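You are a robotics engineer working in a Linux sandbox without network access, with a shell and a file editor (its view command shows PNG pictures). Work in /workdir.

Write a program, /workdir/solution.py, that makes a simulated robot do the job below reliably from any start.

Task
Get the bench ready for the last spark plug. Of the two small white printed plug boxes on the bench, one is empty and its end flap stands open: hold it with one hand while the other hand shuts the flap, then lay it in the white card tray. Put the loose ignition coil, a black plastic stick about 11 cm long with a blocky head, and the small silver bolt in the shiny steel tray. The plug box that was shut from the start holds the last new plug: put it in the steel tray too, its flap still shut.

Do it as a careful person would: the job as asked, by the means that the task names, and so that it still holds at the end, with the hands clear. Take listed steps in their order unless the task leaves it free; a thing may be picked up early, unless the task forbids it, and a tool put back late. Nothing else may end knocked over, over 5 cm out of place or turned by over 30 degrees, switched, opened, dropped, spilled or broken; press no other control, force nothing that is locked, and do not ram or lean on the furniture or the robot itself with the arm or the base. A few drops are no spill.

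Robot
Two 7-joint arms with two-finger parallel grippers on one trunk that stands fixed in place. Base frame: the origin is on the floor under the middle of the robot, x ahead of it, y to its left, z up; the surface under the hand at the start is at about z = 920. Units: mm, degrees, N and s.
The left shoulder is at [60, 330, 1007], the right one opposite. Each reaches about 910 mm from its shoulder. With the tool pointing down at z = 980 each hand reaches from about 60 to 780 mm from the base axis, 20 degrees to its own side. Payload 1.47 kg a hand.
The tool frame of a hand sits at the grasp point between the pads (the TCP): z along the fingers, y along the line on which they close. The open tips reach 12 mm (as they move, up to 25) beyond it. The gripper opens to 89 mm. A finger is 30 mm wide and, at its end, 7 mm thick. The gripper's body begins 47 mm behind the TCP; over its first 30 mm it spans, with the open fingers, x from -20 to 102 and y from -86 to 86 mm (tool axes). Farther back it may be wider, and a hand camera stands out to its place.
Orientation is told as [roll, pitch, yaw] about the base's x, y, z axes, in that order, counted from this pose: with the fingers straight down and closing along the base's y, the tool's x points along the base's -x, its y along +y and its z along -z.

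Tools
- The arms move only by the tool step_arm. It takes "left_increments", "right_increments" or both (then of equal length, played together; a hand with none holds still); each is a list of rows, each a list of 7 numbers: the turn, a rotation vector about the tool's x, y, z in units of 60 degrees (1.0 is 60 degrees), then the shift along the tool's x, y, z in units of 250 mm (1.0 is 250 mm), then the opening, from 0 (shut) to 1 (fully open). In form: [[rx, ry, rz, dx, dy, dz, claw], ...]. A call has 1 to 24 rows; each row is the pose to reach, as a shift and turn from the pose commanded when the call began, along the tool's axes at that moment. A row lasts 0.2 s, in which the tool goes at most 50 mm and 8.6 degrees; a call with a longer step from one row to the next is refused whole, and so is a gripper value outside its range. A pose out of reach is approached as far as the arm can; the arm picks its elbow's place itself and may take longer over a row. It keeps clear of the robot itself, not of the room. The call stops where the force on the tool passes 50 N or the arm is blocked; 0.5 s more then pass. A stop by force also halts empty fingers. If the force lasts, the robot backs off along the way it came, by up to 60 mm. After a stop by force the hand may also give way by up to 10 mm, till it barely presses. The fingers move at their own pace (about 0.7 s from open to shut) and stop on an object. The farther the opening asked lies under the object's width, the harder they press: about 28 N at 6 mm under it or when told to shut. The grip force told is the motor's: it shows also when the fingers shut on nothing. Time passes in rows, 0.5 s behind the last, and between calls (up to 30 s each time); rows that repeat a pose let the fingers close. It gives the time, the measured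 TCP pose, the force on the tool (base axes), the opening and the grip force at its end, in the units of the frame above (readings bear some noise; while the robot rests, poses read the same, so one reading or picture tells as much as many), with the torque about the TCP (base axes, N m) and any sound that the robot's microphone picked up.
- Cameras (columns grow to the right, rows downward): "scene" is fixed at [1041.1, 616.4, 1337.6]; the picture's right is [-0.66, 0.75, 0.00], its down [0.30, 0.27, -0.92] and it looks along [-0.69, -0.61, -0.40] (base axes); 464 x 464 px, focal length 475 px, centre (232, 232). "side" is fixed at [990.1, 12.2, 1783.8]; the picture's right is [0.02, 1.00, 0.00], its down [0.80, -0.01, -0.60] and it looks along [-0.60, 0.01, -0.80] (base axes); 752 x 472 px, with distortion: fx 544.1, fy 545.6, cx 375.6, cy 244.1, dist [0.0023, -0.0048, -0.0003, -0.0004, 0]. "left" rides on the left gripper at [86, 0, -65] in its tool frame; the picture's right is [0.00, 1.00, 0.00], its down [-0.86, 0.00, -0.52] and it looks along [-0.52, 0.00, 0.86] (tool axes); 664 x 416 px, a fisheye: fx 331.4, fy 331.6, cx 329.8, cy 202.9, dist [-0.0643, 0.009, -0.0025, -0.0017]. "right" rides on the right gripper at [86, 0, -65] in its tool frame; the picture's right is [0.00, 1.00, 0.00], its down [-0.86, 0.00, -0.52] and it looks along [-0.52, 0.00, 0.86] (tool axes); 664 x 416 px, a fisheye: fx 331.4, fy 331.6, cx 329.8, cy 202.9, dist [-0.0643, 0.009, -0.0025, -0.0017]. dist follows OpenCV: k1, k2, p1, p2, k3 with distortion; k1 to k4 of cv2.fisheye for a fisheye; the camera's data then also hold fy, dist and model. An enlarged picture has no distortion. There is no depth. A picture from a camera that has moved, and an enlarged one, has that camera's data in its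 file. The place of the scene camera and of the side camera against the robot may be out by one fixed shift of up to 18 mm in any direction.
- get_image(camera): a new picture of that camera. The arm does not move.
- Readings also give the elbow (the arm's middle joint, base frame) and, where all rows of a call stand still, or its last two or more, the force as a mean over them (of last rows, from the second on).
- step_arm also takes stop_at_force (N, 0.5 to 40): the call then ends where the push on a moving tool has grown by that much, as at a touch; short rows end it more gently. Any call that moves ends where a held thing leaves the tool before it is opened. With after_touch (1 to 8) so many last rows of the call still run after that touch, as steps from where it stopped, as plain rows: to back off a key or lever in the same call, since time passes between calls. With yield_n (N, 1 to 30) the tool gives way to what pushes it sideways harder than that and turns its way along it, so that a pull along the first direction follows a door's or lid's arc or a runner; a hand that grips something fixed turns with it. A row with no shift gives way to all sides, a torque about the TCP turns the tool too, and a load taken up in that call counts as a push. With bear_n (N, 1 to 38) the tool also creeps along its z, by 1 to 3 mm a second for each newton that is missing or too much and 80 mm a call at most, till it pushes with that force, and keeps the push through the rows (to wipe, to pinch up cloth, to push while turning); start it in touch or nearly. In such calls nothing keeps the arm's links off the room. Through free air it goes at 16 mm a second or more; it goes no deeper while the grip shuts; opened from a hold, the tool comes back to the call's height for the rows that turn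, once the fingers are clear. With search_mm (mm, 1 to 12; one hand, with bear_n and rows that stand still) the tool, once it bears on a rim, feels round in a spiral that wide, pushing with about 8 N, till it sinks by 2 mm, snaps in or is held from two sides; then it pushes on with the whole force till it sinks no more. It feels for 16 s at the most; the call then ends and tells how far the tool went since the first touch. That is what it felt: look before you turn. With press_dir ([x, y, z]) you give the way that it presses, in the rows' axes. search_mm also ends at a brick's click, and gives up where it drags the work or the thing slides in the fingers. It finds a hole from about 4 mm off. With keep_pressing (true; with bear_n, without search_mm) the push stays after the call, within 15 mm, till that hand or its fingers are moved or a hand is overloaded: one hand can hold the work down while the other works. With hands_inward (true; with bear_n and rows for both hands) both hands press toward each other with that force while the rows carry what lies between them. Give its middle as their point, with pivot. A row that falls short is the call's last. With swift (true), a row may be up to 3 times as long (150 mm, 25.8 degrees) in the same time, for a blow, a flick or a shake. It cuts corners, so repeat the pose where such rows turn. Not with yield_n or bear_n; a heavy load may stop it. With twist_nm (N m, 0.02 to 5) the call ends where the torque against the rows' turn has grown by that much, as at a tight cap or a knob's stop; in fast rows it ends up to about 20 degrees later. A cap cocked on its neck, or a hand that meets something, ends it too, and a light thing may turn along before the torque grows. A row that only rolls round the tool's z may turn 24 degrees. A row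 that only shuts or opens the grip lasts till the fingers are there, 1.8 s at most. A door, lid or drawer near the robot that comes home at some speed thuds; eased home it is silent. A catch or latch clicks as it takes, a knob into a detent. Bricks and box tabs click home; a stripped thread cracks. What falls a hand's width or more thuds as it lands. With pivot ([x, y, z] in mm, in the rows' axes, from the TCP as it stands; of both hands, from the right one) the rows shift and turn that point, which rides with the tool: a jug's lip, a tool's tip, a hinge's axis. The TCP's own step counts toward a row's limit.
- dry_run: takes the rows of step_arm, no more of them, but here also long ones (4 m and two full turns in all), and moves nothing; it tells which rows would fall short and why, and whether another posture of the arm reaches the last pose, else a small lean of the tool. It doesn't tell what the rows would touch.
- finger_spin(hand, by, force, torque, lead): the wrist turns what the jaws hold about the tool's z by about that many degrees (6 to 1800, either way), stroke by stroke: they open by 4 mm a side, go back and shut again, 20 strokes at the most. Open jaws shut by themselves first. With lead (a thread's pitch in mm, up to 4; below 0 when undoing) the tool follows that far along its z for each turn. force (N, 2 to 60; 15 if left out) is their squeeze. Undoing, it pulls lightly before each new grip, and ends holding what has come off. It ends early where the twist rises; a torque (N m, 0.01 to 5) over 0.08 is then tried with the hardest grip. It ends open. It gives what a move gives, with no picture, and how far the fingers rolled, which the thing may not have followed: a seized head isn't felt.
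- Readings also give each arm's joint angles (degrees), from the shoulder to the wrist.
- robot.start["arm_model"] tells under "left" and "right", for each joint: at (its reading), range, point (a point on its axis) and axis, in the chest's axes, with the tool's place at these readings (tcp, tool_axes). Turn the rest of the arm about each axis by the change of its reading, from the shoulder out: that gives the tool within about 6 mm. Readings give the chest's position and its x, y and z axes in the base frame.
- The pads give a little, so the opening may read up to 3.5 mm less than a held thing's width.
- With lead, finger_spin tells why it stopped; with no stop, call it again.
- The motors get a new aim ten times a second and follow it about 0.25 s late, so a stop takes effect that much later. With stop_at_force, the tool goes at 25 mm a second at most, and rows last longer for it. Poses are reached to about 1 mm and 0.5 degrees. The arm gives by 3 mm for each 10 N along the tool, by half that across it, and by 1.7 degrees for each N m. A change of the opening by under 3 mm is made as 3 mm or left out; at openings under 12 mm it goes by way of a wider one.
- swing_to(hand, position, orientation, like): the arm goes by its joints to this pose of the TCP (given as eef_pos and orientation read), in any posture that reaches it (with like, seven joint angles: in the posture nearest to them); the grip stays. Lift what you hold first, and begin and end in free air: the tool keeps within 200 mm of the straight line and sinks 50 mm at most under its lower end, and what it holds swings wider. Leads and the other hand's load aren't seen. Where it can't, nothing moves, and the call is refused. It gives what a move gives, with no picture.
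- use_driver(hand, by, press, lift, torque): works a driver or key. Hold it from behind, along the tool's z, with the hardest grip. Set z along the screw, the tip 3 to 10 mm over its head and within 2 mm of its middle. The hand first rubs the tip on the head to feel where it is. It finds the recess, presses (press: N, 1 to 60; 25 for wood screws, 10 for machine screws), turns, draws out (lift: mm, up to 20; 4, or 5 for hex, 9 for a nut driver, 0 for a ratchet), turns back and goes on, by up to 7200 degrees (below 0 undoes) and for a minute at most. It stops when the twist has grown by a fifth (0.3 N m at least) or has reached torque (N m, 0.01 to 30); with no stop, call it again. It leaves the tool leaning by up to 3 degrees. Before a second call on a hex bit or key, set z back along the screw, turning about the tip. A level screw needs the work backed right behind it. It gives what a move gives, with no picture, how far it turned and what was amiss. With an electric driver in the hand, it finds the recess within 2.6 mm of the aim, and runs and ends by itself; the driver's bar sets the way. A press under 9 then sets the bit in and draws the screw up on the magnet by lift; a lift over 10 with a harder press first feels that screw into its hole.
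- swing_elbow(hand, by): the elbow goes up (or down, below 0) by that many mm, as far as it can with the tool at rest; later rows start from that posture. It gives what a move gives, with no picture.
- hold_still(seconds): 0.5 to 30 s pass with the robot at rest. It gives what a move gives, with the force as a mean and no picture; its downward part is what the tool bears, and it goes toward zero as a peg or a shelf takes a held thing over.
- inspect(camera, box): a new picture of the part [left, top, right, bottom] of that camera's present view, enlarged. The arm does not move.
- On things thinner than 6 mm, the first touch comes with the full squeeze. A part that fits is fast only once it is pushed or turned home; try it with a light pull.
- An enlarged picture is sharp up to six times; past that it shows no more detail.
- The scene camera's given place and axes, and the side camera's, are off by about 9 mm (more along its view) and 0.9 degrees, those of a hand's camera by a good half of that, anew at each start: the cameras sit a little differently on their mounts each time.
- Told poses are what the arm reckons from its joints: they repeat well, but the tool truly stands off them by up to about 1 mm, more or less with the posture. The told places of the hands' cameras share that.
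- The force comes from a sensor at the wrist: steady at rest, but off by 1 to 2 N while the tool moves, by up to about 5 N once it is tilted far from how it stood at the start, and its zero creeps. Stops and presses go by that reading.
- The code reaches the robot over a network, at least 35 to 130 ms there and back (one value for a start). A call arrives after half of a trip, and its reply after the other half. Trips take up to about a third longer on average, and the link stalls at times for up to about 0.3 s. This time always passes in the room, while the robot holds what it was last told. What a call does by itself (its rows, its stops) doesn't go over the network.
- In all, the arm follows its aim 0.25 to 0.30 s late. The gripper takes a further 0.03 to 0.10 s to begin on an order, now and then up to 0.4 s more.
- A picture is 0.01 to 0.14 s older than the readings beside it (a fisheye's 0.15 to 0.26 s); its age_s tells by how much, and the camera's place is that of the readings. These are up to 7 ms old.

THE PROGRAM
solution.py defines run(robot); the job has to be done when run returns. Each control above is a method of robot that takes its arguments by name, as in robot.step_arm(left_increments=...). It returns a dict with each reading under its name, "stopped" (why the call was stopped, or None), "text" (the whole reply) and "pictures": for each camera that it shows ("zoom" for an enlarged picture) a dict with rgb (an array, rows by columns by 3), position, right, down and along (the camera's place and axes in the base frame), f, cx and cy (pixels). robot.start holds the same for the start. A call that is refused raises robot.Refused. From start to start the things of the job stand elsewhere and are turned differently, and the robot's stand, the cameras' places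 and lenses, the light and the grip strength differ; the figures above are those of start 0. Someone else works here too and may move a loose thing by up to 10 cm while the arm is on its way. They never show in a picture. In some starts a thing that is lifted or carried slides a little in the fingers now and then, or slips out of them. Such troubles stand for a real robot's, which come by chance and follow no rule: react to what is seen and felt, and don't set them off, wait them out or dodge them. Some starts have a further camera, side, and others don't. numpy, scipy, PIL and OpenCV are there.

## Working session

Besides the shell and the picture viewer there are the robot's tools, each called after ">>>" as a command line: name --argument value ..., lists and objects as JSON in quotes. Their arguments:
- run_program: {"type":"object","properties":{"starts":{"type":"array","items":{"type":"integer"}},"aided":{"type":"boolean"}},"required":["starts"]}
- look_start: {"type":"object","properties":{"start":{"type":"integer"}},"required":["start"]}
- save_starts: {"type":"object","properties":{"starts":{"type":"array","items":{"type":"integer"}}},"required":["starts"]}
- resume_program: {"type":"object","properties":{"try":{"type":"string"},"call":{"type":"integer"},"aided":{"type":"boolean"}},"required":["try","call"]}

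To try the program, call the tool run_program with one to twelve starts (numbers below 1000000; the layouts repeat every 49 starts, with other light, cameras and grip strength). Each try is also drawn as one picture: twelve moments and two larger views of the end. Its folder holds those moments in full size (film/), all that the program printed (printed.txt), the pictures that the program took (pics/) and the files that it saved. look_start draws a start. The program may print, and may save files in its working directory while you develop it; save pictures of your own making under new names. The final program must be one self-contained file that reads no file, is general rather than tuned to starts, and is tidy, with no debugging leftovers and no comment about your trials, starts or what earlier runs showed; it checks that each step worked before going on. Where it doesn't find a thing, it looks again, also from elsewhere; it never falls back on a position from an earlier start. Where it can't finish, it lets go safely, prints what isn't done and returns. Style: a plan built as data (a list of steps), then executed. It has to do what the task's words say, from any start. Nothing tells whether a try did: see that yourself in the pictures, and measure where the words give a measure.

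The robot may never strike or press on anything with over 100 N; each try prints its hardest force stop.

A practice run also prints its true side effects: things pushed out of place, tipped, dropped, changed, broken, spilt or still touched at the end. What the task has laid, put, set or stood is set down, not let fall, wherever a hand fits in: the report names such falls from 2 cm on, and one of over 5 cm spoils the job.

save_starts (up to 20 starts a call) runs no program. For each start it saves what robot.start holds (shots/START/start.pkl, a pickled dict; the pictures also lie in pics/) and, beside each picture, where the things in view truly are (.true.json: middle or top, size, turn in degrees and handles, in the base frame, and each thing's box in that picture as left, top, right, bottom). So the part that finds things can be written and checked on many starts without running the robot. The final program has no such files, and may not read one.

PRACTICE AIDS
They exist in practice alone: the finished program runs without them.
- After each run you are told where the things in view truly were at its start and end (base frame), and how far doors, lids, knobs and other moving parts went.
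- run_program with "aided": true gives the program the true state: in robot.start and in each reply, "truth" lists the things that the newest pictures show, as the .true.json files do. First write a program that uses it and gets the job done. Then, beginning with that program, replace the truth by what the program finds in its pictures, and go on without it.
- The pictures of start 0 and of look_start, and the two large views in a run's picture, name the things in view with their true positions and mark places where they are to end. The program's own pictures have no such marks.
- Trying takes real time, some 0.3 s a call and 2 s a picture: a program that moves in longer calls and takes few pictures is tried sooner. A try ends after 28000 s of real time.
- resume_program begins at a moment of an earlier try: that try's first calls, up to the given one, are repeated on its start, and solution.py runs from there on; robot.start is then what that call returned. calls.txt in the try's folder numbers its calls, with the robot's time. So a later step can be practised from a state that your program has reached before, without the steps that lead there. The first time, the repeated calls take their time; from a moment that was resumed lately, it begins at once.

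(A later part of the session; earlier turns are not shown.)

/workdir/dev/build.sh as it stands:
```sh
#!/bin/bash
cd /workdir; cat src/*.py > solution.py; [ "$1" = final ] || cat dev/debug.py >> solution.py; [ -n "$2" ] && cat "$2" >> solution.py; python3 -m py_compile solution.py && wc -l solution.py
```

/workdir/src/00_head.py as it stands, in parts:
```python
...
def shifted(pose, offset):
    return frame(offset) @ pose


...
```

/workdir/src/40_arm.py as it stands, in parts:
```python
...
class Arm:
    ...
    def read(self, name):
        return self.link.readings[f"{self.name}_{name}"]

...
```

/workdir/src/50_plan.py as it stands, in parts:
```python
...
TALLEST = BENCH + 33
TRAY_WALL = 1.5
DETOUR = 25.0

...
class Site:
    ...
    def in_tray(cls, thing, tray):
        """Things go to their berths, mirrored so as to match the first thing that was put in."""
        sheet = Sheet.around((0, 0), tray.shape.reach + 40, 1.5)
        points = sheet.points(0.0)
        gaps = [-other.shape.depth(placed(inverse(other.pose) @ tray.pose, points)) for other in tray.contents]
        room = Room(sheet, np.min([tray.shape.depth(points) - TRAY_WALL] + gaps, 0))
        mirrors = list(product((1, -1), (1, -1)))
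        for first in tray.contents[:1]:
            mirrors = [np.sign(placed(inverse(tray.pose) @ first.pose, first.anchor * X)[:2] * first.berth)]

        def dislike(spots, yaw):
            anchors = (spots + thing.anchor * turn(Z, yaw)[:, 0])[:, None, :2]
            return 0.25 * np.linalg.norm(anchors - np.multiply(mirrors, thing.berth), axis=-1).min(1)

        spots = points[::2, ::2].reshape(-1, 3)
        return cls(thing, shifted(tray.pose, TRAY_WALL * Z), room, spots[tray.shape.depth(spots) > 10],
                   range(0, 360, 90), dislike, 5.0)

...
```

```bash
cd /workdir; cat src/60_job.py src/70_run.py; cat dev/debug.py
```

```text
# ---------------------------------------------------------------- the job

SURVEY = [((540, 300), 90, 0), ((400, 220), 0, 28), ((660, 220), 0, 30), ((540, 100), -100, 0)]
WANDER = 130.0


class Job:
    """What is known of the bench, and the skills that the plan calls on."""

    def __init__(self, robot):
        self.link = Link(robot)
        self.right, self.left = self.arms = [Arm(self.link, name) for name in HANDS]
        self.first_views = {arm: [arm.view()] for arm in self.arms}
        self.survey_views, self.recent_views, self.surveys, self.bench = [], [], 0, None
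        self.things = {thing.name: thing for thing in (
            Thing("steel tray", (STEEL_TRAY,)),
            Thing("card tray", (CARD_TRAY,)),
            Thing("empty box", (OPEN_BOX,), BOX_WIDTH, 20, (-28, -35, -20, -8, 5, 20)),
            Thing("full box", (SHUT_BOX,), BOX_WIDTH, 19, (0, 10, -10, 20, -20, 30, -30), 0, (19, 22)),
            Thing("coil", COILS, 21, 14, (3, 10, 18, 28), -30, (-47, -24)),
            Thing("bolt", (BOLT,), 12, 0, (-4, -12, 2), 0, (-48, 31)))}

    def other(self, arm):
        return self.left if arm is self.right else self.right

    def nearest_arm(self, point):
        return min(self.arms, key=lambda arm: np.linalg.norm(arm.shoulder - point))

    def holder(self, thing):
        return next((arm for arm in self.arms if arm.load is thing), None)

    # ------------------------------------------------------------ seeing

    def survey(self):
        """Looks over the whole bench with each free hand, each time from other places, and finds what is missing."""
        views, offset = [], 30 * np.array([np.sin(2 * self.surveys), np.sin(3 * self.surveys)])
        self.surveys += 1
        for arm in (self.left, self.right):
            if arm.load or self.other(arm).load:
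                continue
            self.other(arm).park()
            arm.rise()
            if arm.asked < FULL_GAP:
                arm.set_gap(FULL_GAP)
            own = []
            for place, yaw, lean in SURVEY:
                pose = frame((*(place + offset) * (1, arm.side), BENCH + 300), facing(yaw * arm.side, lean))
                if arm.posture(pose) is not None:
                    arm.swing(pose)
                    own.append(arm.look())
            if arm in self.first_views:
                arm.mount_error = calibrate(own + self.first_views.pop(arm), arm.mount_error)
            views += own
        if not views:
            raise Trouble("no hand is free to look over the bench")
        self.survey_views, self.recent_views, self.bench = views, [], bench_outline(views)
        for thing in self.things.values():
            if thing.pose is None:
                self.identify(thing)

    def may_lie(self, thing, pose):
        """Whether a place is on the bench, within reach and not that of another thing."""
        others = [other for other in self.things.values()
                  if other is not thing and other.pose is not None and not self.holder(other)]
        return (cv2.pointPolygonTest(self.bench, WORK_AREA.cells(pose[:3, 3]).tolist(), True) > 5
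                and np.linalg.norm(self.nearest_arm(pose[:3, 3]).shoulder - pose[:3, 3]) < 920
                and all(other.shape.depth(placed(inverse(other.pose), pose[:3, 3])) < -3
                        for other in others if other not in thing.contents))

    def identify(self, thing):
        """Picks a thing out in the survey; the two boxes are told apart by the flap."""
        boxes = (SHUT_BOX, OPEN_BOX)
        shapes = boxes if thing.shapes[0] in boxes else thing.shapes
        sightings = search(shapes, self.survey_views, WORK_AREA, 5, lambda pose: self.may_lie(thing, pose))
        for sighting in sorted(sightings, key=lambda s: 0.0002 * np.linalg.norm(s.pose[:2, 3]) - s.merit):
            views = best_views(self.survey_views, sighting.pose[:3, 3])
            if shapes is boxes and (flap_evidence(views, sighting.pose, [FLAP_OPEN]) > 0.5) != (OPEN_BOX in thing.shapes):
                continue
            if sighting.sure:
                thing.shape, thing.pose = thing.shapes[0] if shapes is boxes else sighting.shape, sighting.pose
                return

    def know(self, *things):
        for thing in things:
            if thing.pose is None:
                self.survey()
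            if thing.pose is None:
                raise Trouble(f"the {thing.name} is not to be seen on the bench")

    def spot(self, thing, view):
        """Finds a thing in a view, where it was or near there. Tells whether it did."""
        sightings = [fit(thing.shape, [view], thing.pose, (6, 6, 6))]
        sheet = Sheet.around(thing.pose[:3, 3], WANDER + thing.shape.reach, 2.0 if thing.shape.reach > 30 else 1.2)
        sightings += search(thing.shapes, [view], sheet, 2, lambda pose: self.may_lie(thing, pose))
        best = max(sightings, key=lambda s: s.merit - 0.0005 * apart(s.pose, thing.pose) + 0.03 * (s is sightings[0]))
        if best.sure:
            turned = not best.shape.two_ended and angle_between(best.pose, thing.pose) > 90
            thing.shape = best.shape
            thing.move_to(best.pose @ lying(0, 0, 0, 180 * turned))
        return best.sure

    def look(self, arm):
        """A new view of the bench. What the hand holds is measured in it, and then left out."""
        view = arm.look()
        if arm.load:
            if arm.load.shape is not BOLT:
                sighting = fit(arm.load.shape, [view], arm.pose @ arm.held, (14, 6, 12), HELD_FREEDOMS, on_wood=False)
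                if sighting.sure:
                    arm.held = inverse(arm.pose) @ sighting.pose
            view = view.without(placed(arm.pose, arm.load_points()))
        self.recent_views = self.recent_views[-1:] + [view]
        return view

    def sight(self, arm, thing):
        """Makes sure of where a thing is, looking from higher up and from other sides if need be."""
        if self.spot(thing, self.look(arm)):
            return
        point = thing.pose[:3, 3]
        for height, yaw in ((220, 0), (260, 70), (260, -70)):
            pose = arm.lookout(point, facing(heading(arm.outward(point)) + yaw), BENCH + height)
            if arm.load:
                arm.carry(pose)
            else:
                arm.swing(pose)
                arm.set_gap(FULL_GAP)
            if self.spot(thing, self.look(arm)):
                return
        thing.pose = None
        raise Trouble(f"the {thing.name} is no longer where it was")

    def room(self, sheet, thing=None):
        """The free room on the bench, but for one thing."""
        views = self.survey_views + self.recent_views
        return Room.seen([view.without(placed(thing.pose, thing.shape.body)) for view in views] if thing else views,
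                         sheet)

    # ------------------------------------------------------------ taking and laying

    def take(self, thing, onward):
        """Picks a thing up, looking at it anew on the way, with the hold that serves best for what follows."""
        for _ in range(8):
            grasp = best_grasp(self.arms, thing, self.room(Sheet.around(thing.pose[:3, 3], 150, 1.5), thing), onward)
            arm, hover = grasp.arm, grasp.hover()
            if difference(arm.pose, hover) < 9 and abs(arm.asked - grasp.opening) < 1:
                return self.grip(grasp)
            lookout = arm.lookout(placed(thing.pose, grasp.along * X), hover[:3, :3])
            if min(difference(arm.pose, pose) for pose in (hover, lookout)) < 50:
                arm.glide(hover, grasp.opening)
            else:
                self.other(arm).park()
                arm.rise()
                if arm.asked < FULL_GAP:
                    arm.set_gap(FULL_GAP)
                arm.swing(lookout)
            self.sight(arm, thing)
        raise Trouble(f"the {thing.name} is seen elsewhere at each look")

    def grip(self, grasp):
        arm, thing, hover, low = grasp.arm, grasp.thing, grasp.hover(), grasp.pose(grasp.opening)
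        touched = arm.play(line(arm.pose, hover, 4) + line(hover, low, 4.5), feel=7)
        if touched and arm.pose[2, 3] > low[2, 3] + 3:
            raise Trouble(f"the fingers met something above the {thing.name}")
        raised = (arm.pose[2, 3] - low[2, 3] + 1.5) * Z * touched
        gaps = np.arange(thing.width + 2, grasp.opening - 2, 4)[::-1].tolist()
        path = [shifted(grasp.pose(gap), raised) for gap in gaps + gaps[-1:] * 4]
        arm.play(path, gaps + gaps[-1:] + [thing.squeeze] * 3)
        arm.load, arm.held = thing, grasp.held()
        arm.check_load()
        if arm.read("finger_gap") > thing.width + 8:
            arm.let_go()
            arm.set_gap(grasp.opening)
            raise Trouble(f"the fingers hold something wider than the {thing.name}")
        arm.glide(arm.hover(arm.pose, thing.width, arm.load_points()), stride=12)
        return arm

    def lay(self, arm, site, look):
        """Carries the load to the best place of a site and sets it down. Tells whether the hold allowed that."""
        for looks in range(6):
            cost, pose = site().best(arm, arm.held)
            if cost > 2 * DETOUR:
                return False
            hover = arm.hover(pose, arm.load.width, arm.load_points())
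            if looks and difference(arm.pose, hover) < 15:
                self.set_down(arm, hover, pose)
                return True
            arm.carry(hover)
            look()
        raise Trouble(f"the place for the {arm.load.name} is seen elsewhere at each look")

    def set_down(self, arm, hover, pose):
        """Lowers the load till it touches, lets it go and draws the hand back."""
        thing, near, beyond = arm.load, shifted(pose, 6 * Z), shifted(pose, -7 * Z)
        if difference(arm.pose, hover) > 3:
            arm.glide(hover)
        touched = arm.play(line(arm.pose, near, 4.5) + line(near, beyond, 1.4), feel=4)
        if touched and arm.pose[2, 3] > pose[2, 3] + 9:
            arm.glide(hover, stride=12)
            raise Trouble(f"the {thing.name} met something on its way down")
        rest = shifted(arm.pose, Z * touched)
        arm.let_go()
        arm.play([rest] * 3, thing.width + RELEASE_PLAY)
        arm.glide(hover, stride=10)
        arm.rise()
        arm.set_gap(FULL_GAP)

    def put_aside(self, arm, taker):
        """Lays the load on a free part of the bench, from where an arm can take it anew."""
        thing = arm.load
        if not self.lay(arm, lambda: Site.on_bench(thing, self.room(WORK_AREA), arm, taker), lambda: self.look(arm)):
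            raise Trouble(f"there is no free place for the {thing.name}")
        self.sight(arm, thing)

    def lies_in(self, thing, tray, view):
        """Whether a view shows a thing down in a tray."""
        self.spot(tray, view)
        pose = lying(*thing.pose[:2, 3], BENCH + TRAY_WALL + thing.shape.rest, heading(thing.pose[:3, 0]))
        sighting = fit(thing.shape, [view], pose, (14, 14, 21), on_wood=False)
        inside = tray.shape.depth(placed(inverse(tray.pose) @ sighting.pose, thing.shape.body)).min() > -4
        if sighting.sure and inside:
            thing.pose = sighting.pose
        return sighting.sure and inside

    # ------------------------------------------------------------ the steps of the plan

    def put(self, thing, tray):
        """Puts a thing in a tray, by way of the bench if no one hold reaches both."""
        for _ in range(4):
            self.know(thing, tray)
            arm = self.holder(thing)
            if not arm:
                site = Site.in_tray(thing, tray)
                arm = self.take(thing, lambda arm, held: site.best(arm, held)[0])
            if self.lay(arm, lambda: Site.in_tray(thing, tray), lambda: self.sight(arm, tray)):
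                if not self.lies_in(thing, tray, self.look(arm)):
                    print(f"The {thing.name} is not seen in the {tray.name}.")
                tray.contents.append(thing)
                return
            self.put_aside(arm, self.nearest_arm(tray.pose[:3, 3]))
        raise Trouble(f"no hold brings the {thing.name} to the {tray.name}")

    def shut_flap(self, box, tray):
        """One hand holds the box by its far end while the other folds the flap down and presses it home."""
        def onward(arm, held):
            return arm.strain(flap_work_pose(arm, held)) + site.best(arm, held)[0] if frees_flap(held) else np.inf

        for _ in range(3):
            self.know(box, tray)
            site = Site.in_tray(box, tray)
            arm = self.holder(box) or self.take(box, onward)
            if frees_flap(arm.held):
                arm.carry(flap_work_pose(arm, arm.held))
                self.look(arm)
            if frees_flap(arm.held):
                return self.fold(arm, self.other(arm))
            self.put_aside(arm, self.nearest_arm(box.pose[:3, 3]))
        raise Trouble("no hold leaves the flap free")

    def fold(self, holder, pusher):
        box = holder.load

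        def tip_at(point):
            """The pose that has the edge of the shut finger tips at a point of the box's frame."""
            return holder.pose @ holder.held @ frame(point, facing(0, -30)) @ frame((15, 0, -tip_reach(0)))

        away = tip_at(HINGE + (50, 0, 75))
        pusher.set_gap(0)
        pusher.swing(away)
        self.look(holder)
        away, pressed = tip_at(HINGE + (50, 0, 75)), tip_at(HINGE - (4, 0, 17))
        arc = [tip_at(on_flap(angle, 17)) for angle in range(170, 19, -15)]
        try:
            pusher.glide(tip_at(HINGE + (5, 0, 35)))
            if not pusher.play(line(pusher.pose, arc[0], 5) + arc[1:], feel=8):
                pusher.play(line(pusher.pose, pressed, 1.2), feel=5)
        finally:
            back = shifted(pusher.pose, pressed[:3, :3] @ facing(0, -30).T @ (22, 0, 0))
            pusher.play(line(pusher.pose, back, 10) + line(back, away))
        views = [holder.look(), pusher.look()]
        pusher.park()
        if flap_evidence(views[:1], holder.pose @ holder.held, range(60, 171, 10)) > 0.5:
            raise Trouble("the flap still stands open")
        box.shapes, box.shape = (SHUT_BOX,), SHUT_BOX

    def recover(self):
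        """Brings empty hands up into free air."""
        for arm in self.arms:
            if not arm.load:
                arm.rise()

    def let_go_safely(self):
        for arm in self.arms:
            if arm.load:
                self.put_aside(arm, arm)

    def clear_hands(self):
        for arm in self.arms:
            arm.park()


# ---------------------------------------------------------------- the plan

@dataclass
class Step:
    words: str
    skill: callable
    things: tuple = ()


PLAN = [
    Step("look over the bench", Job.survey),
    Step("shut the flap of the empty box", Job.shut_flap, ("empty box", "card tray")),
    Step("lay the empty box in the card tray", Job.put, ("empty box", "card tray")),
    Step("put the coil in the steel tray", Job.put, ("coil", "steel tray")),
    Step("put the bolt in the steel tray", Job.put, ("bolt", "steel tray")),
    Step("put the full box in the steel tray", Job.put, ("full box", "steel tray")),
    Step("take the hands clear", Job.clear_hands),
]
ATTEMPTS = 4


def carry_out(job, step):
    """Tries a step till it has worked. Tells whether it has."""
    for _ in range(ATTEMPTS):
        try:
            job.recover()
            step.skill(job, *(job.things[name] for name in step.things))
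            return True
        except Trouble as trouble:
            print(f"Trying to {step.words}: {trouble}.")
    try:
        job.let_go_safely()
    except Trouble as trouble:
        print(f"Trying to let go: {trouble}.")
    return False


def run(robot):
    job = Job(robot)
    undone = [step.words for step in PLAN if not carry_out(job, step)]
    print("Not done: " + "; ".join(undone) + "." if undone else "The bench is ready.")


# ================================================================ DEV ONLY
import time as _time, pickle as _pickle, traceback as _tb
np.set_printoptions(precision=1, suppress=True, linewidth=200)
_LOG = open('log.txt', 'w'); _DATA = []; _S = {'truth': {}, 'clock': 0, 'job': None, 'n': 0}
def _log(*a): print(f"[{_S['n']:3d} {_S['clock']:5.1f}]", *a, file=_LOG, flush=True)
_TN = {'empty box': 'number 1 plug box', 'full box': 'number 3 plug box', 'coil': 'ignition coil', 'bolt': 'coil bolt', 'card tray': 'white card tray', 'steel tray': 'steel parts tray'}
def _p(p): return 'None' if p is None else f"({p[0,3]:.1f},{p[1,3]:.1f},{p[2,3]:.1f} h{heading(p[:3,0]):.0f} pitch{np.degrees(np.arcsin(p[2,0])):.0f} roll{np.degrees(np.arcsin(p[2,1])):.0f})"
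def _t(name):
    t = _S['truth'].get(_TN[name]); return '' if t is None else f"true {t['centre']} y{t['yaw']} t{t['tilt']}"
def _s(g): return f"M{g.merit:.2f}{'*' if g.sure else ' '} e{g.edges:.2f} m{g.marks:.2f} in{g.inner:.2f} ar{g.around:.2f} seen{g.seen:.2f} {_p(g.pose)}"
_call = Link.call
def _dcall(self, control, **k):
    try: r = _call(self, control, **k)
    except Trouble as e: _S['n'] += 1; _log('REFUSED', control, e); raise
    _S['clock'] = r.get('clock', _S['clock']); _S['n'] += 1
    for t in r.get('truth') or []:
        _S['truth'][t['name'] if 'flap' not in t['name'] else 'flap' + str(t['pivot'])] = t
    if control in ('step_arm', 'swing_to'):
        h = k.get('hand') or ('left' if 'left_increments' in k else 'right')
        _log('  ', control[:5], h[0], len(k.get(h + '_increments', [])), r[h + '_eef_pos'], 'q', np.round(r[h + '_joint angles']).astype(int).tolist(), 'gap', r[h + '_finger_gap'], r[h + '_grasp_force'], 'F', r[h + '_contact_force'], 'STOP ' + str(r['stopped']) if r['stopped'] else '', r.get('heard') or '')
    return r
Link.call = _dcall
_view = Arm.view
def _dview(self):
    v = _view(self); d = dict(self.link.readings['pictures'][self.name]); d['rgb'] = cv2.imencode('.png', d['rgb'])[1]
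    j = _S['job']
    d.update(hand=self.name, n=_S['n'], tool=self.pose, gap=v.gap, truth=dict(_S['truth']), err=self.mount_error, load=self.load and self.load.name, held=self.held, tag=_S.get('step'),
             known={n: (t.pose, t.shapes.index(t.shape) if t.shape in t.shapes else 0, t.shape is OPEN_BOX) for n, t in j.things.items()} if j else {})
    _DATA.append(d); return v
Arm.view = _dview
def _wrap(cls, name, after=None, before=None):
    f = getattr(cls, name) if cls else globals()[name]
    def g(*a, **k):
        if before: before(*a, **k)
        t = _time.process_time(); r = f(*a, **k)
        if after: after(r, _time.process_time() - t, *a, **k)
        return r
    setattr(cls, name, g) if cls else globals().__setitem__(name, g)
def _after_fit(r, dt, shape, views, pose, *a, **k):
    if k.get('on_wood') is False: _log('fit', 'held' if len(a) > 1 else 'in tray', _s(r), 'from', _p(pose))
_wrap(None, 'fit', _after_fit)
_sp = {}
def _after_search(r, dt, *a, **k): _sp['s'] = r
_wrap(None, 'search', _after_search)
_wrap(Job, 'identify', lambda r, dt, j, t: _log('identify', t.name, _p(t.pose), _t(t.name), [round(float(g.merit), 2) for g in _sp['s']], f'{dt:.1f}s'))
_wrap(Job, 'spot', lambda r, dt, j, t, v: _log('spot', t.name, r, _s(fit(t.shape, [v], t.pose, (1, 1, 1))), _t(t.name), [round(float(g.merit), 2) for g in _sp['s']], f'{dt:.1f}s'))
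_wrap(None, 'best_grasp', lambda g, dt, arms, t, room, on: _log('grasp', t.name, g.arm.name, 'along', g.along, 'flip', g.flip, 'lean', g.lean, 'roll', g.roll, 'skew', g.skew, 'open', g.opening, f'crowd {g.crowding(room):.1f} onward {on(g.arm, g.held()):.1f} {dt:.1f}s'))
_wrap(Job, 'set_down', before=lambda j, arm, hover, pose: _log('set_down', arm.load.name, 'tool', _p(pose), 'thing', _p(pose @ arm.held)))
_wrap(None, 'flap_evidence', lambda r, dt, *a: _log(f'flap {r:.2f}', [(t['now'], t['pivot']) for k, t in _S['truth'].items() if 'flap' in k][-2:]))
_wrap(None, 'calibrate', lambda r, dt, *a: _log('mount', r[:3, 3], rotvec(r[:3, :3]), f'{dt:.1f}s'))
def _before_step(job, step): _S['job'] = job; _S['step'] = step.words; _log('=====', step.words)
_wrap(None, 'carry_out', before=_before_step)
_print = print
def print(*a, **k):
    if 'file' not in k: _log('PRINT', *a)
    _print(*a, **k)
_run = run
def run(robot):
    try: _run(robot)
    except Exception: _log(_tb.format_exc()); raise
    finally: _pickle.dump(_DATA, open('views.pkl', 'wb'))
```

```bash
cd /workdir; ls runs; cat runs/013*/log.txt | grep -v '^\[.*\]    ' | cut -c1-220; nproc; free -g
```

```text
004_start0
005_start0
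006_start0
007_start0
008_start1
008_start4
009_start12
009_start21
009_start32
009_start36
009_start46
009_start48
010_start0
011_start0
012_start0
013_start0
[  0   0.0] ===== look over the bench
[ 10  16.5] mount [ 1.3  1.  -5.1] [-0.6  0.1  0.6] 1.3s
[ 20  29.7] mount [-0.1  6.   5.3] [-0.1 -0.2 -0.7] 1.1s
[ 20  29.7] identify steel tray (285.3,300.2,920.0 h0 pitch0 roll0) true [281.0, 301.0, 932.0] y0.0 t0 [0.59, 0.43, 0.14] 1.1s
[ 20  29.7] identify card tray (323.8,-133.0,920.0 h76 pitch0 roll0) true [324.0, -133.0, 935.0] y76.0 t0 [0.59] 1.1s
[ 20  29.7] flap 0.86 [(130.0, [380.0, -329.0, 945.0]), (0.0, [650.0, -201.0, 945.0])]
[ 20  29.7] identify empty box (427.0,-309.4,932.5 h-158 pitch0 roll0) true [427.0, -310.0, 932.0] y-158.0 t0 [0.8, 0.75, 0.41, 0.14, 0.07] 3.7s
[ 20  29.7] flap 0.08 [(130.0, [380.0, -329.0, 945.0]), (0.0, [650.0, -201.0, 945.0])]
[ 20  29.7] identify full box (649.3,-149.7,932.5 h-90 pitch0 roll0) true [650.0, -150.0, 932.0] y-90.0 t0 [0.75, 0.41, 0.14, 0.07] 3.5s
[ 20  29.7] identify coil (697.4,337.8,932.0 h100 pitch0 roll0) true [707.0, 339.0, 932.0] y-82.0 t89 [0.67, 0.42, 0.28, 0.17, 0.15] 3.2s
[ 20  29.7] identify bolt (305.0,153.9,924.5 h33 pitch0 roll0) true [305.0, 154.0, 925.0] y-90.0 t81 [0.61, 0.58, 0.35, 0.32, 0.03] 1.2s
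[ 20  29.7] ===== shut the flap of the empty box
[ 20  29.7] grasp empty box right along -28 flip 180 lean 0 roll 0 skew 0 open 41 crowd 0.0 onward 2.8 0.1s
[ 23  48.2] spot empty box True M0.92* e0.78 m0.98 in0.84 ar0.05 seen1.00 (427.8,-309.7,932.5 h-158 pitch0 roll0) true [427.0, -310.0, 932.0] y-158.0 t0 [0.92, 0.14] 0.5s
[ 23  48.2] grasp empty box right along -28 flip 180 lean 0 roll 0 skew 0 open 41 crowd 0.0 onward 2.8 0.1s
[ 26  51.4] spot empty box True M0.82* e0.83 m1.00 in0.63 ar0.19 seen0.89 (427.3,-309.8,932.5 h-158 pitch0 roll0) true [427.0, -310.0, 932.0] y-158.0 t0 [0.82, 0.23] 0.5s
[ 26  51.4] grasp empty box right along -28 flip 180 lean 0 roll 0 skew 0 open 41 crowd 0.0 onward 2.8 0.0s
[ 32  64.3] fit held M0.37  e0.42 m0.20 in0.80 ar0.00 seen0.19 (469.8,-32.2,987.5 h90 pitch13 roll-0) from (469.8,-34.8,989.9 h90 pitch15 roll-0)
[ 36  70.0] fit held M0.38  e0.42 m0.21 in0.81 ar0.00 seen0.19 (469.8,-32.1,987.6 h90 pitch13 roll-0) from (469.8,-34.8,989.9 h90 pitch15 roll-0)
[ 45  84.4] flap 0.00 [(-0.0, [470.0, 11.0, 1015.0]), (-0.0, [471.0, 9.0, 1015.0])]
[ 45  84.4] ===== lay the empty box in the card tray
[ 49  92.0] fit held M0.25  e0.48 m0.28 in0.38 ar0.00 seen0.27 (321.2,-135.9,973.9 h-104 pitch-3 roll-0) from (321.6,-134.6,977.6 h-104 pitch-0 roll-0)
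[ 49  92.0] spot card tray True M0.58* e0.71 m0.00 in0.89 ar0.23 seen0.58 (323.9,-134.2,920.0 h76 pitch0 roll0) true [324.0, -133.0, 935.0] y76.0 t0 [0.58, 0.24] 0.3s
[ 49  92.0] set_down empty box tool (328.8,-108.1,948.4 h76 pitch0 roll0) thing (322.0,-135.2,934.0 h-104 pitch0 roll0)
[ 56 102.5] spot card tray True M0.69* e0.71 m0.00 in0.98 ar0.02 seen1.00 (323.8,-134.5,920.0 h76 pitch0 roll0) true [324.0, -133.0, 935.0] y76.0 t0 [] 0.2s
[ 56 102.5] fit in tray M0.80* e0.61 m1.00 in0.88 ar0.00 seen1.00 (322.9,-136.9,934.0 h-104 pitch0 roll0) from (323.2,-134.9,934.0 h-104 pitch0 roll0)
[ 56 102.5] ===== put the coil in the steel tray
[ 56 102.5] grasp coil left along 3 flip 0 lean 0 roll 0 skew 0 open 37 crowd 0.0 onward 1.2 0.2s
[ 61 110.7] spot coil True M0.81* e0.70 m0.69 in0.92 ar0.03 seen1.00 (698.4,336.3,932.0 h99 pitch0 roll0) true [707.0, 339.0, 932.0] y-82.0 t89 [0.81, 0.28] 0.5s
[ 61 110.7] grasp coil left along 3 flip 0 lean 0 roll 0 skew 0 open 37 crowd 0.0 onward 1.2 0.1s
[ 64 114.0] spot coil True M0.65* e0.72 m0.00 in0.98 ar0.10 seen1.00 (698.7,337.8,932.0 h99 pitch0 roll0) true [707.0, 339.0, 932.0] y-82.0 t89 [0.65, 0.38] 0.5s
[ 64 114.0] grasp coil left along 3 flip 0 lean 0 roll 0 skew 0 open 37 crowd 12.9 onward 1.2 0.7s
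[ 70 126.8] fit held M0.59* e0.59 m0.00 in1.00 ar0.00 seen0.36 (269.2,324.1,979.4 h0 pitch-8 roll0) from (270.5,324.1,977.7 h0 pitch-0 roll0)
[ 70 126.8] spot steel tray True M0.79* e0.82 m0.00 in1.00 ar0.18 seen0.63 (278.2,300.3,920.0 h-1 pitch0 roll0) true [281.0, 301.0, 932.0] y0.0 t0 [0.79, 0.29] 0.2s
[ 73 129.4] fit held M0.61* e0.61 m0.00 in1.00 ar0.00 seen0.34 (256.8,324.5,979.0 h-0 pitch-5 roll-0) from (257.2,324.5,977.8 h-0 pitch0 roll-0)
[ 73 129.4] spot steel tray True M0.75* e0.79 m0.00 in1.00 ar0.20 seen0.67 (278.0,300.2,920.0 h-0 pitch0 roll0) true [281.0, 301.0, 932.0] y0.0 t0 [0.75, 0.28] 0.3s
[ 73 129.4] set_down coil tool (264.9,324.2,946.3 h-0 pitch13 roll0) thing (263.1,324.2,933.5 h-0 pitch-0 roll-0)
[ 81 140.4] spot steel tray True M0.55* e0.67 m0.00 in0.99 ar0.57 seen1.00 (277.2,301.7,920.0 h-0 pitch0 roll0) true [281.0, 302.0, 932.0] y0.0 t0 [0.55] 0.2s
[ 81 140.4] fit in tray M0.58  e0.55 m0.90 in0.61 ar0.00 seen1.00 (262.9,338.2,933.5 h-0 pitch0 roll0) from (262.4,324.6,933.5 h-0 pitch0 roll0)
[ 81 140.4] PRINT The coil is not seen in the steel tray.
[ 81 140.4] ===== put the bolt in the steel tray
[ 81 140.4] grasp bolt left along -4 flip 0 lean 0 roll 0 skew 0 open 28 crowd 0.0 onward 3.2 0.4s
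[ 84 144.7] spot bolt True M0.69* e0.69 m0.00 in1.00 ar0.00 seen1.00 (305.0,152.9,924.5 h33 pitch0 roll0) true [305.0, 154.0, 925.0] y-90.0 t81 [0.69] 0.4s
[ 84 144.7] grasp bolt left along -4 flip 0 lean 0 roll 0 skew 0 open 28 crowd 0.0 onward 3.2 0.3s
[ 87 147.7] spot bolt True M0.78* e0.78 m0.00 in1.00 ar0.00 seen1.00 (304.5,152.9,924.5 h34 pitch0 roll0) true [305.0, 154.0, 925.0] y-90.0 t81 [0.78] 0.4s
[ 87 147.7] grasp bolt left along -4 flip 0 lean 0 roll 0 skew 0 open 28 crowd 0.0 onward 3.2 0.2s
[ 93 160.4] spot steel tray True M0.74* e0.84 m0.00 in1.00 ar0.48 seen0.58 (280.0,302.3,920.0 h0 pitch0 roll0) true [281.0, 302.0, 932.0] y0.0 t0 [0.74] 0.2s
[ 93 160.4] set_down bolt tool (235.1,273.2,948.4 h-90 pitch0 roll0) thing (235.1,269.2,926.0 h-90 pitch0 roll0)
[101 171.9] spot steel tray True M0.68* e0.74 m0.00 in1.00 ar0.28 seen0.99 (280.7,302.0,920.0 h-0 pitch0 roll0) true [281.0, 302.0, 932.0] y0.0 t0 [0.68] 0.2s
[101 171.9] fit in tray M0.52* e0.52 m0.00 in1.00 ar0.00 seen1.00 (231.3,265.8,926.0 h-109 pitch0 roll0) from (235.4,269.3,926.0 h-90 pitch0 roll0)
[101 171.9] ===== put the full box in the steel tray
[101 171.9] grasp full box right along 0 flip 0 lean 0 roll 0 skew 0 open 41 crowd 0.0 onward 1.0 0.2s
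[105 179.5] spot full box True M0.88* e0.72 m0.88 in0.93 ar0.09 seen1.00 (649.5,-149.5,932.5 h-90 pitch0 roll0) true [650.0, -150.0, 932.0] y-90.0 t0 [0.87, 0.04] 0.4s
[105 179.5] grasp full box right along -10 flip 0 lean 0 roll 0 skew 0 open 41 crowd 0.0 onward 1.0 0.3s
[108 183.3] spot full box True M0.97* e0.84 m0.96 in0.80 ar0.03 seen1.00 (649.4,-149.7,932.5 h-90 pitch0 roll0) true [650.0, -150.0, 932.0] y-90.0 t0 [0.97, 0.07] 0.4s
[108 183.3] grasp full box right along -20 flip 0 lean 0 roll 0 skew 0 open 41 crowd 0.0 onward 1.1 0.3s
[111 186.1] spot full box True M0.97* e0.88 m0.81 in0.84 ar0.06 seen1.00 (649.6,-149.6,932.5 h-90 pitch0 roll0) true [650.0, -150.0, 932.0] y-90.0 t0 [0.97, 0.05] 0.4s
[111 186.1] grasp full box right along -20 flip 0 lean 0 roll 0 skew 0 open 41 crowd 0.0 onward 1.1 0.3s
[117 200.1] fit held M0.79* e0.82 m0.77 in0.54 ar0.00 seen0.63 (299.6,279.8,976.5 h-0 pitch-1 roll0) from (299.1,279.8,976.9 h-0 pitch-0 roll0)
[117 200.1] spot steel tray True M0.80* e0.84 m0.00 in1.00 ar0.21 seen0.59 (278.5,302.0,920.0 h0 pitch0 roll0) true [281.0, 302.0, 932.0] y0.0 t0 [0.8] 0.3s
[117 200.1] set_down full box tool (276.0,281.1,948.6 h0 pitch1 roll0) thing (296.6,281.2,934.0 h0 pitch0 roll-0)
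[125 211.2] spot steel tray True M0.54* e0.66 m0.00 in0.99 ar0.56 seen1.00 (279.8,301.9,920.0 h0 pitch0 roll0) true [281.0, 302.0, 932.0] y0.0 t0 [0.54] 0.2s
[125 211.2] fit in tray M0.83* e0.67 m0.96 in0.85 ar0.00 seen1.00 (295.4,281.3,934.0 h0 pitch0 roll0) from (296.5,281.5,934.0 h0 pitch0 roll0)
[125 211.2] ===== take the hands clear
[126 215.0] PRINT The bench is ready.
2
               total        used        free      shared  buff/cache   available
Mem:               3           0           3           0           0           3
Swap:              0           0           0
```

```bash
cd /workdir; python3 - <<'E'
import re
p='src/50_plan.py'; s=open(p).read()
s=s.replace("TRAY_WALL = 1.5\n","TRAY_WALL, TRAY_FLOOR = 1.5, 3.5\n").replace("shifted(tray.pose, TRAY_WALL * Z)","shifted(tray.pose, TRAY_FLOOR * Z)")
open(p,'w').write(s)
p='src/60_job.py'; s=open(p).read()
s=s.replace("BENCH + TRAY_WALL + thing.shape.rest","BENCH + TRAY_FLOOR + thing.shape.rest")
open(p,'w').write(s)
E
dev/build.sh; ls runs/013_start0 runs/013_start0/pics | head -30; du -sh runs; df -h /workdir | tail -1
```

```text
1501 solution.py
runs/013_start0:
calls.txt
film
film.png
log.txt
pics
printed.txt
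solution.py
views.pkl

runs/013_start0/pics:
000_left.json
000_left.png
000_right.json
000_right.png
000_scene.json
000_scene.png
000_side.json
000_side.png
005_left.json
005_left.png
008_left.json
008_left.png
012_left.json
012_left.png
017_right.json
017_right.png
020_right.json
020_right.png
024_right.json
267M	runs
/dev/vda        252G  2.0G   80G   3% /
```

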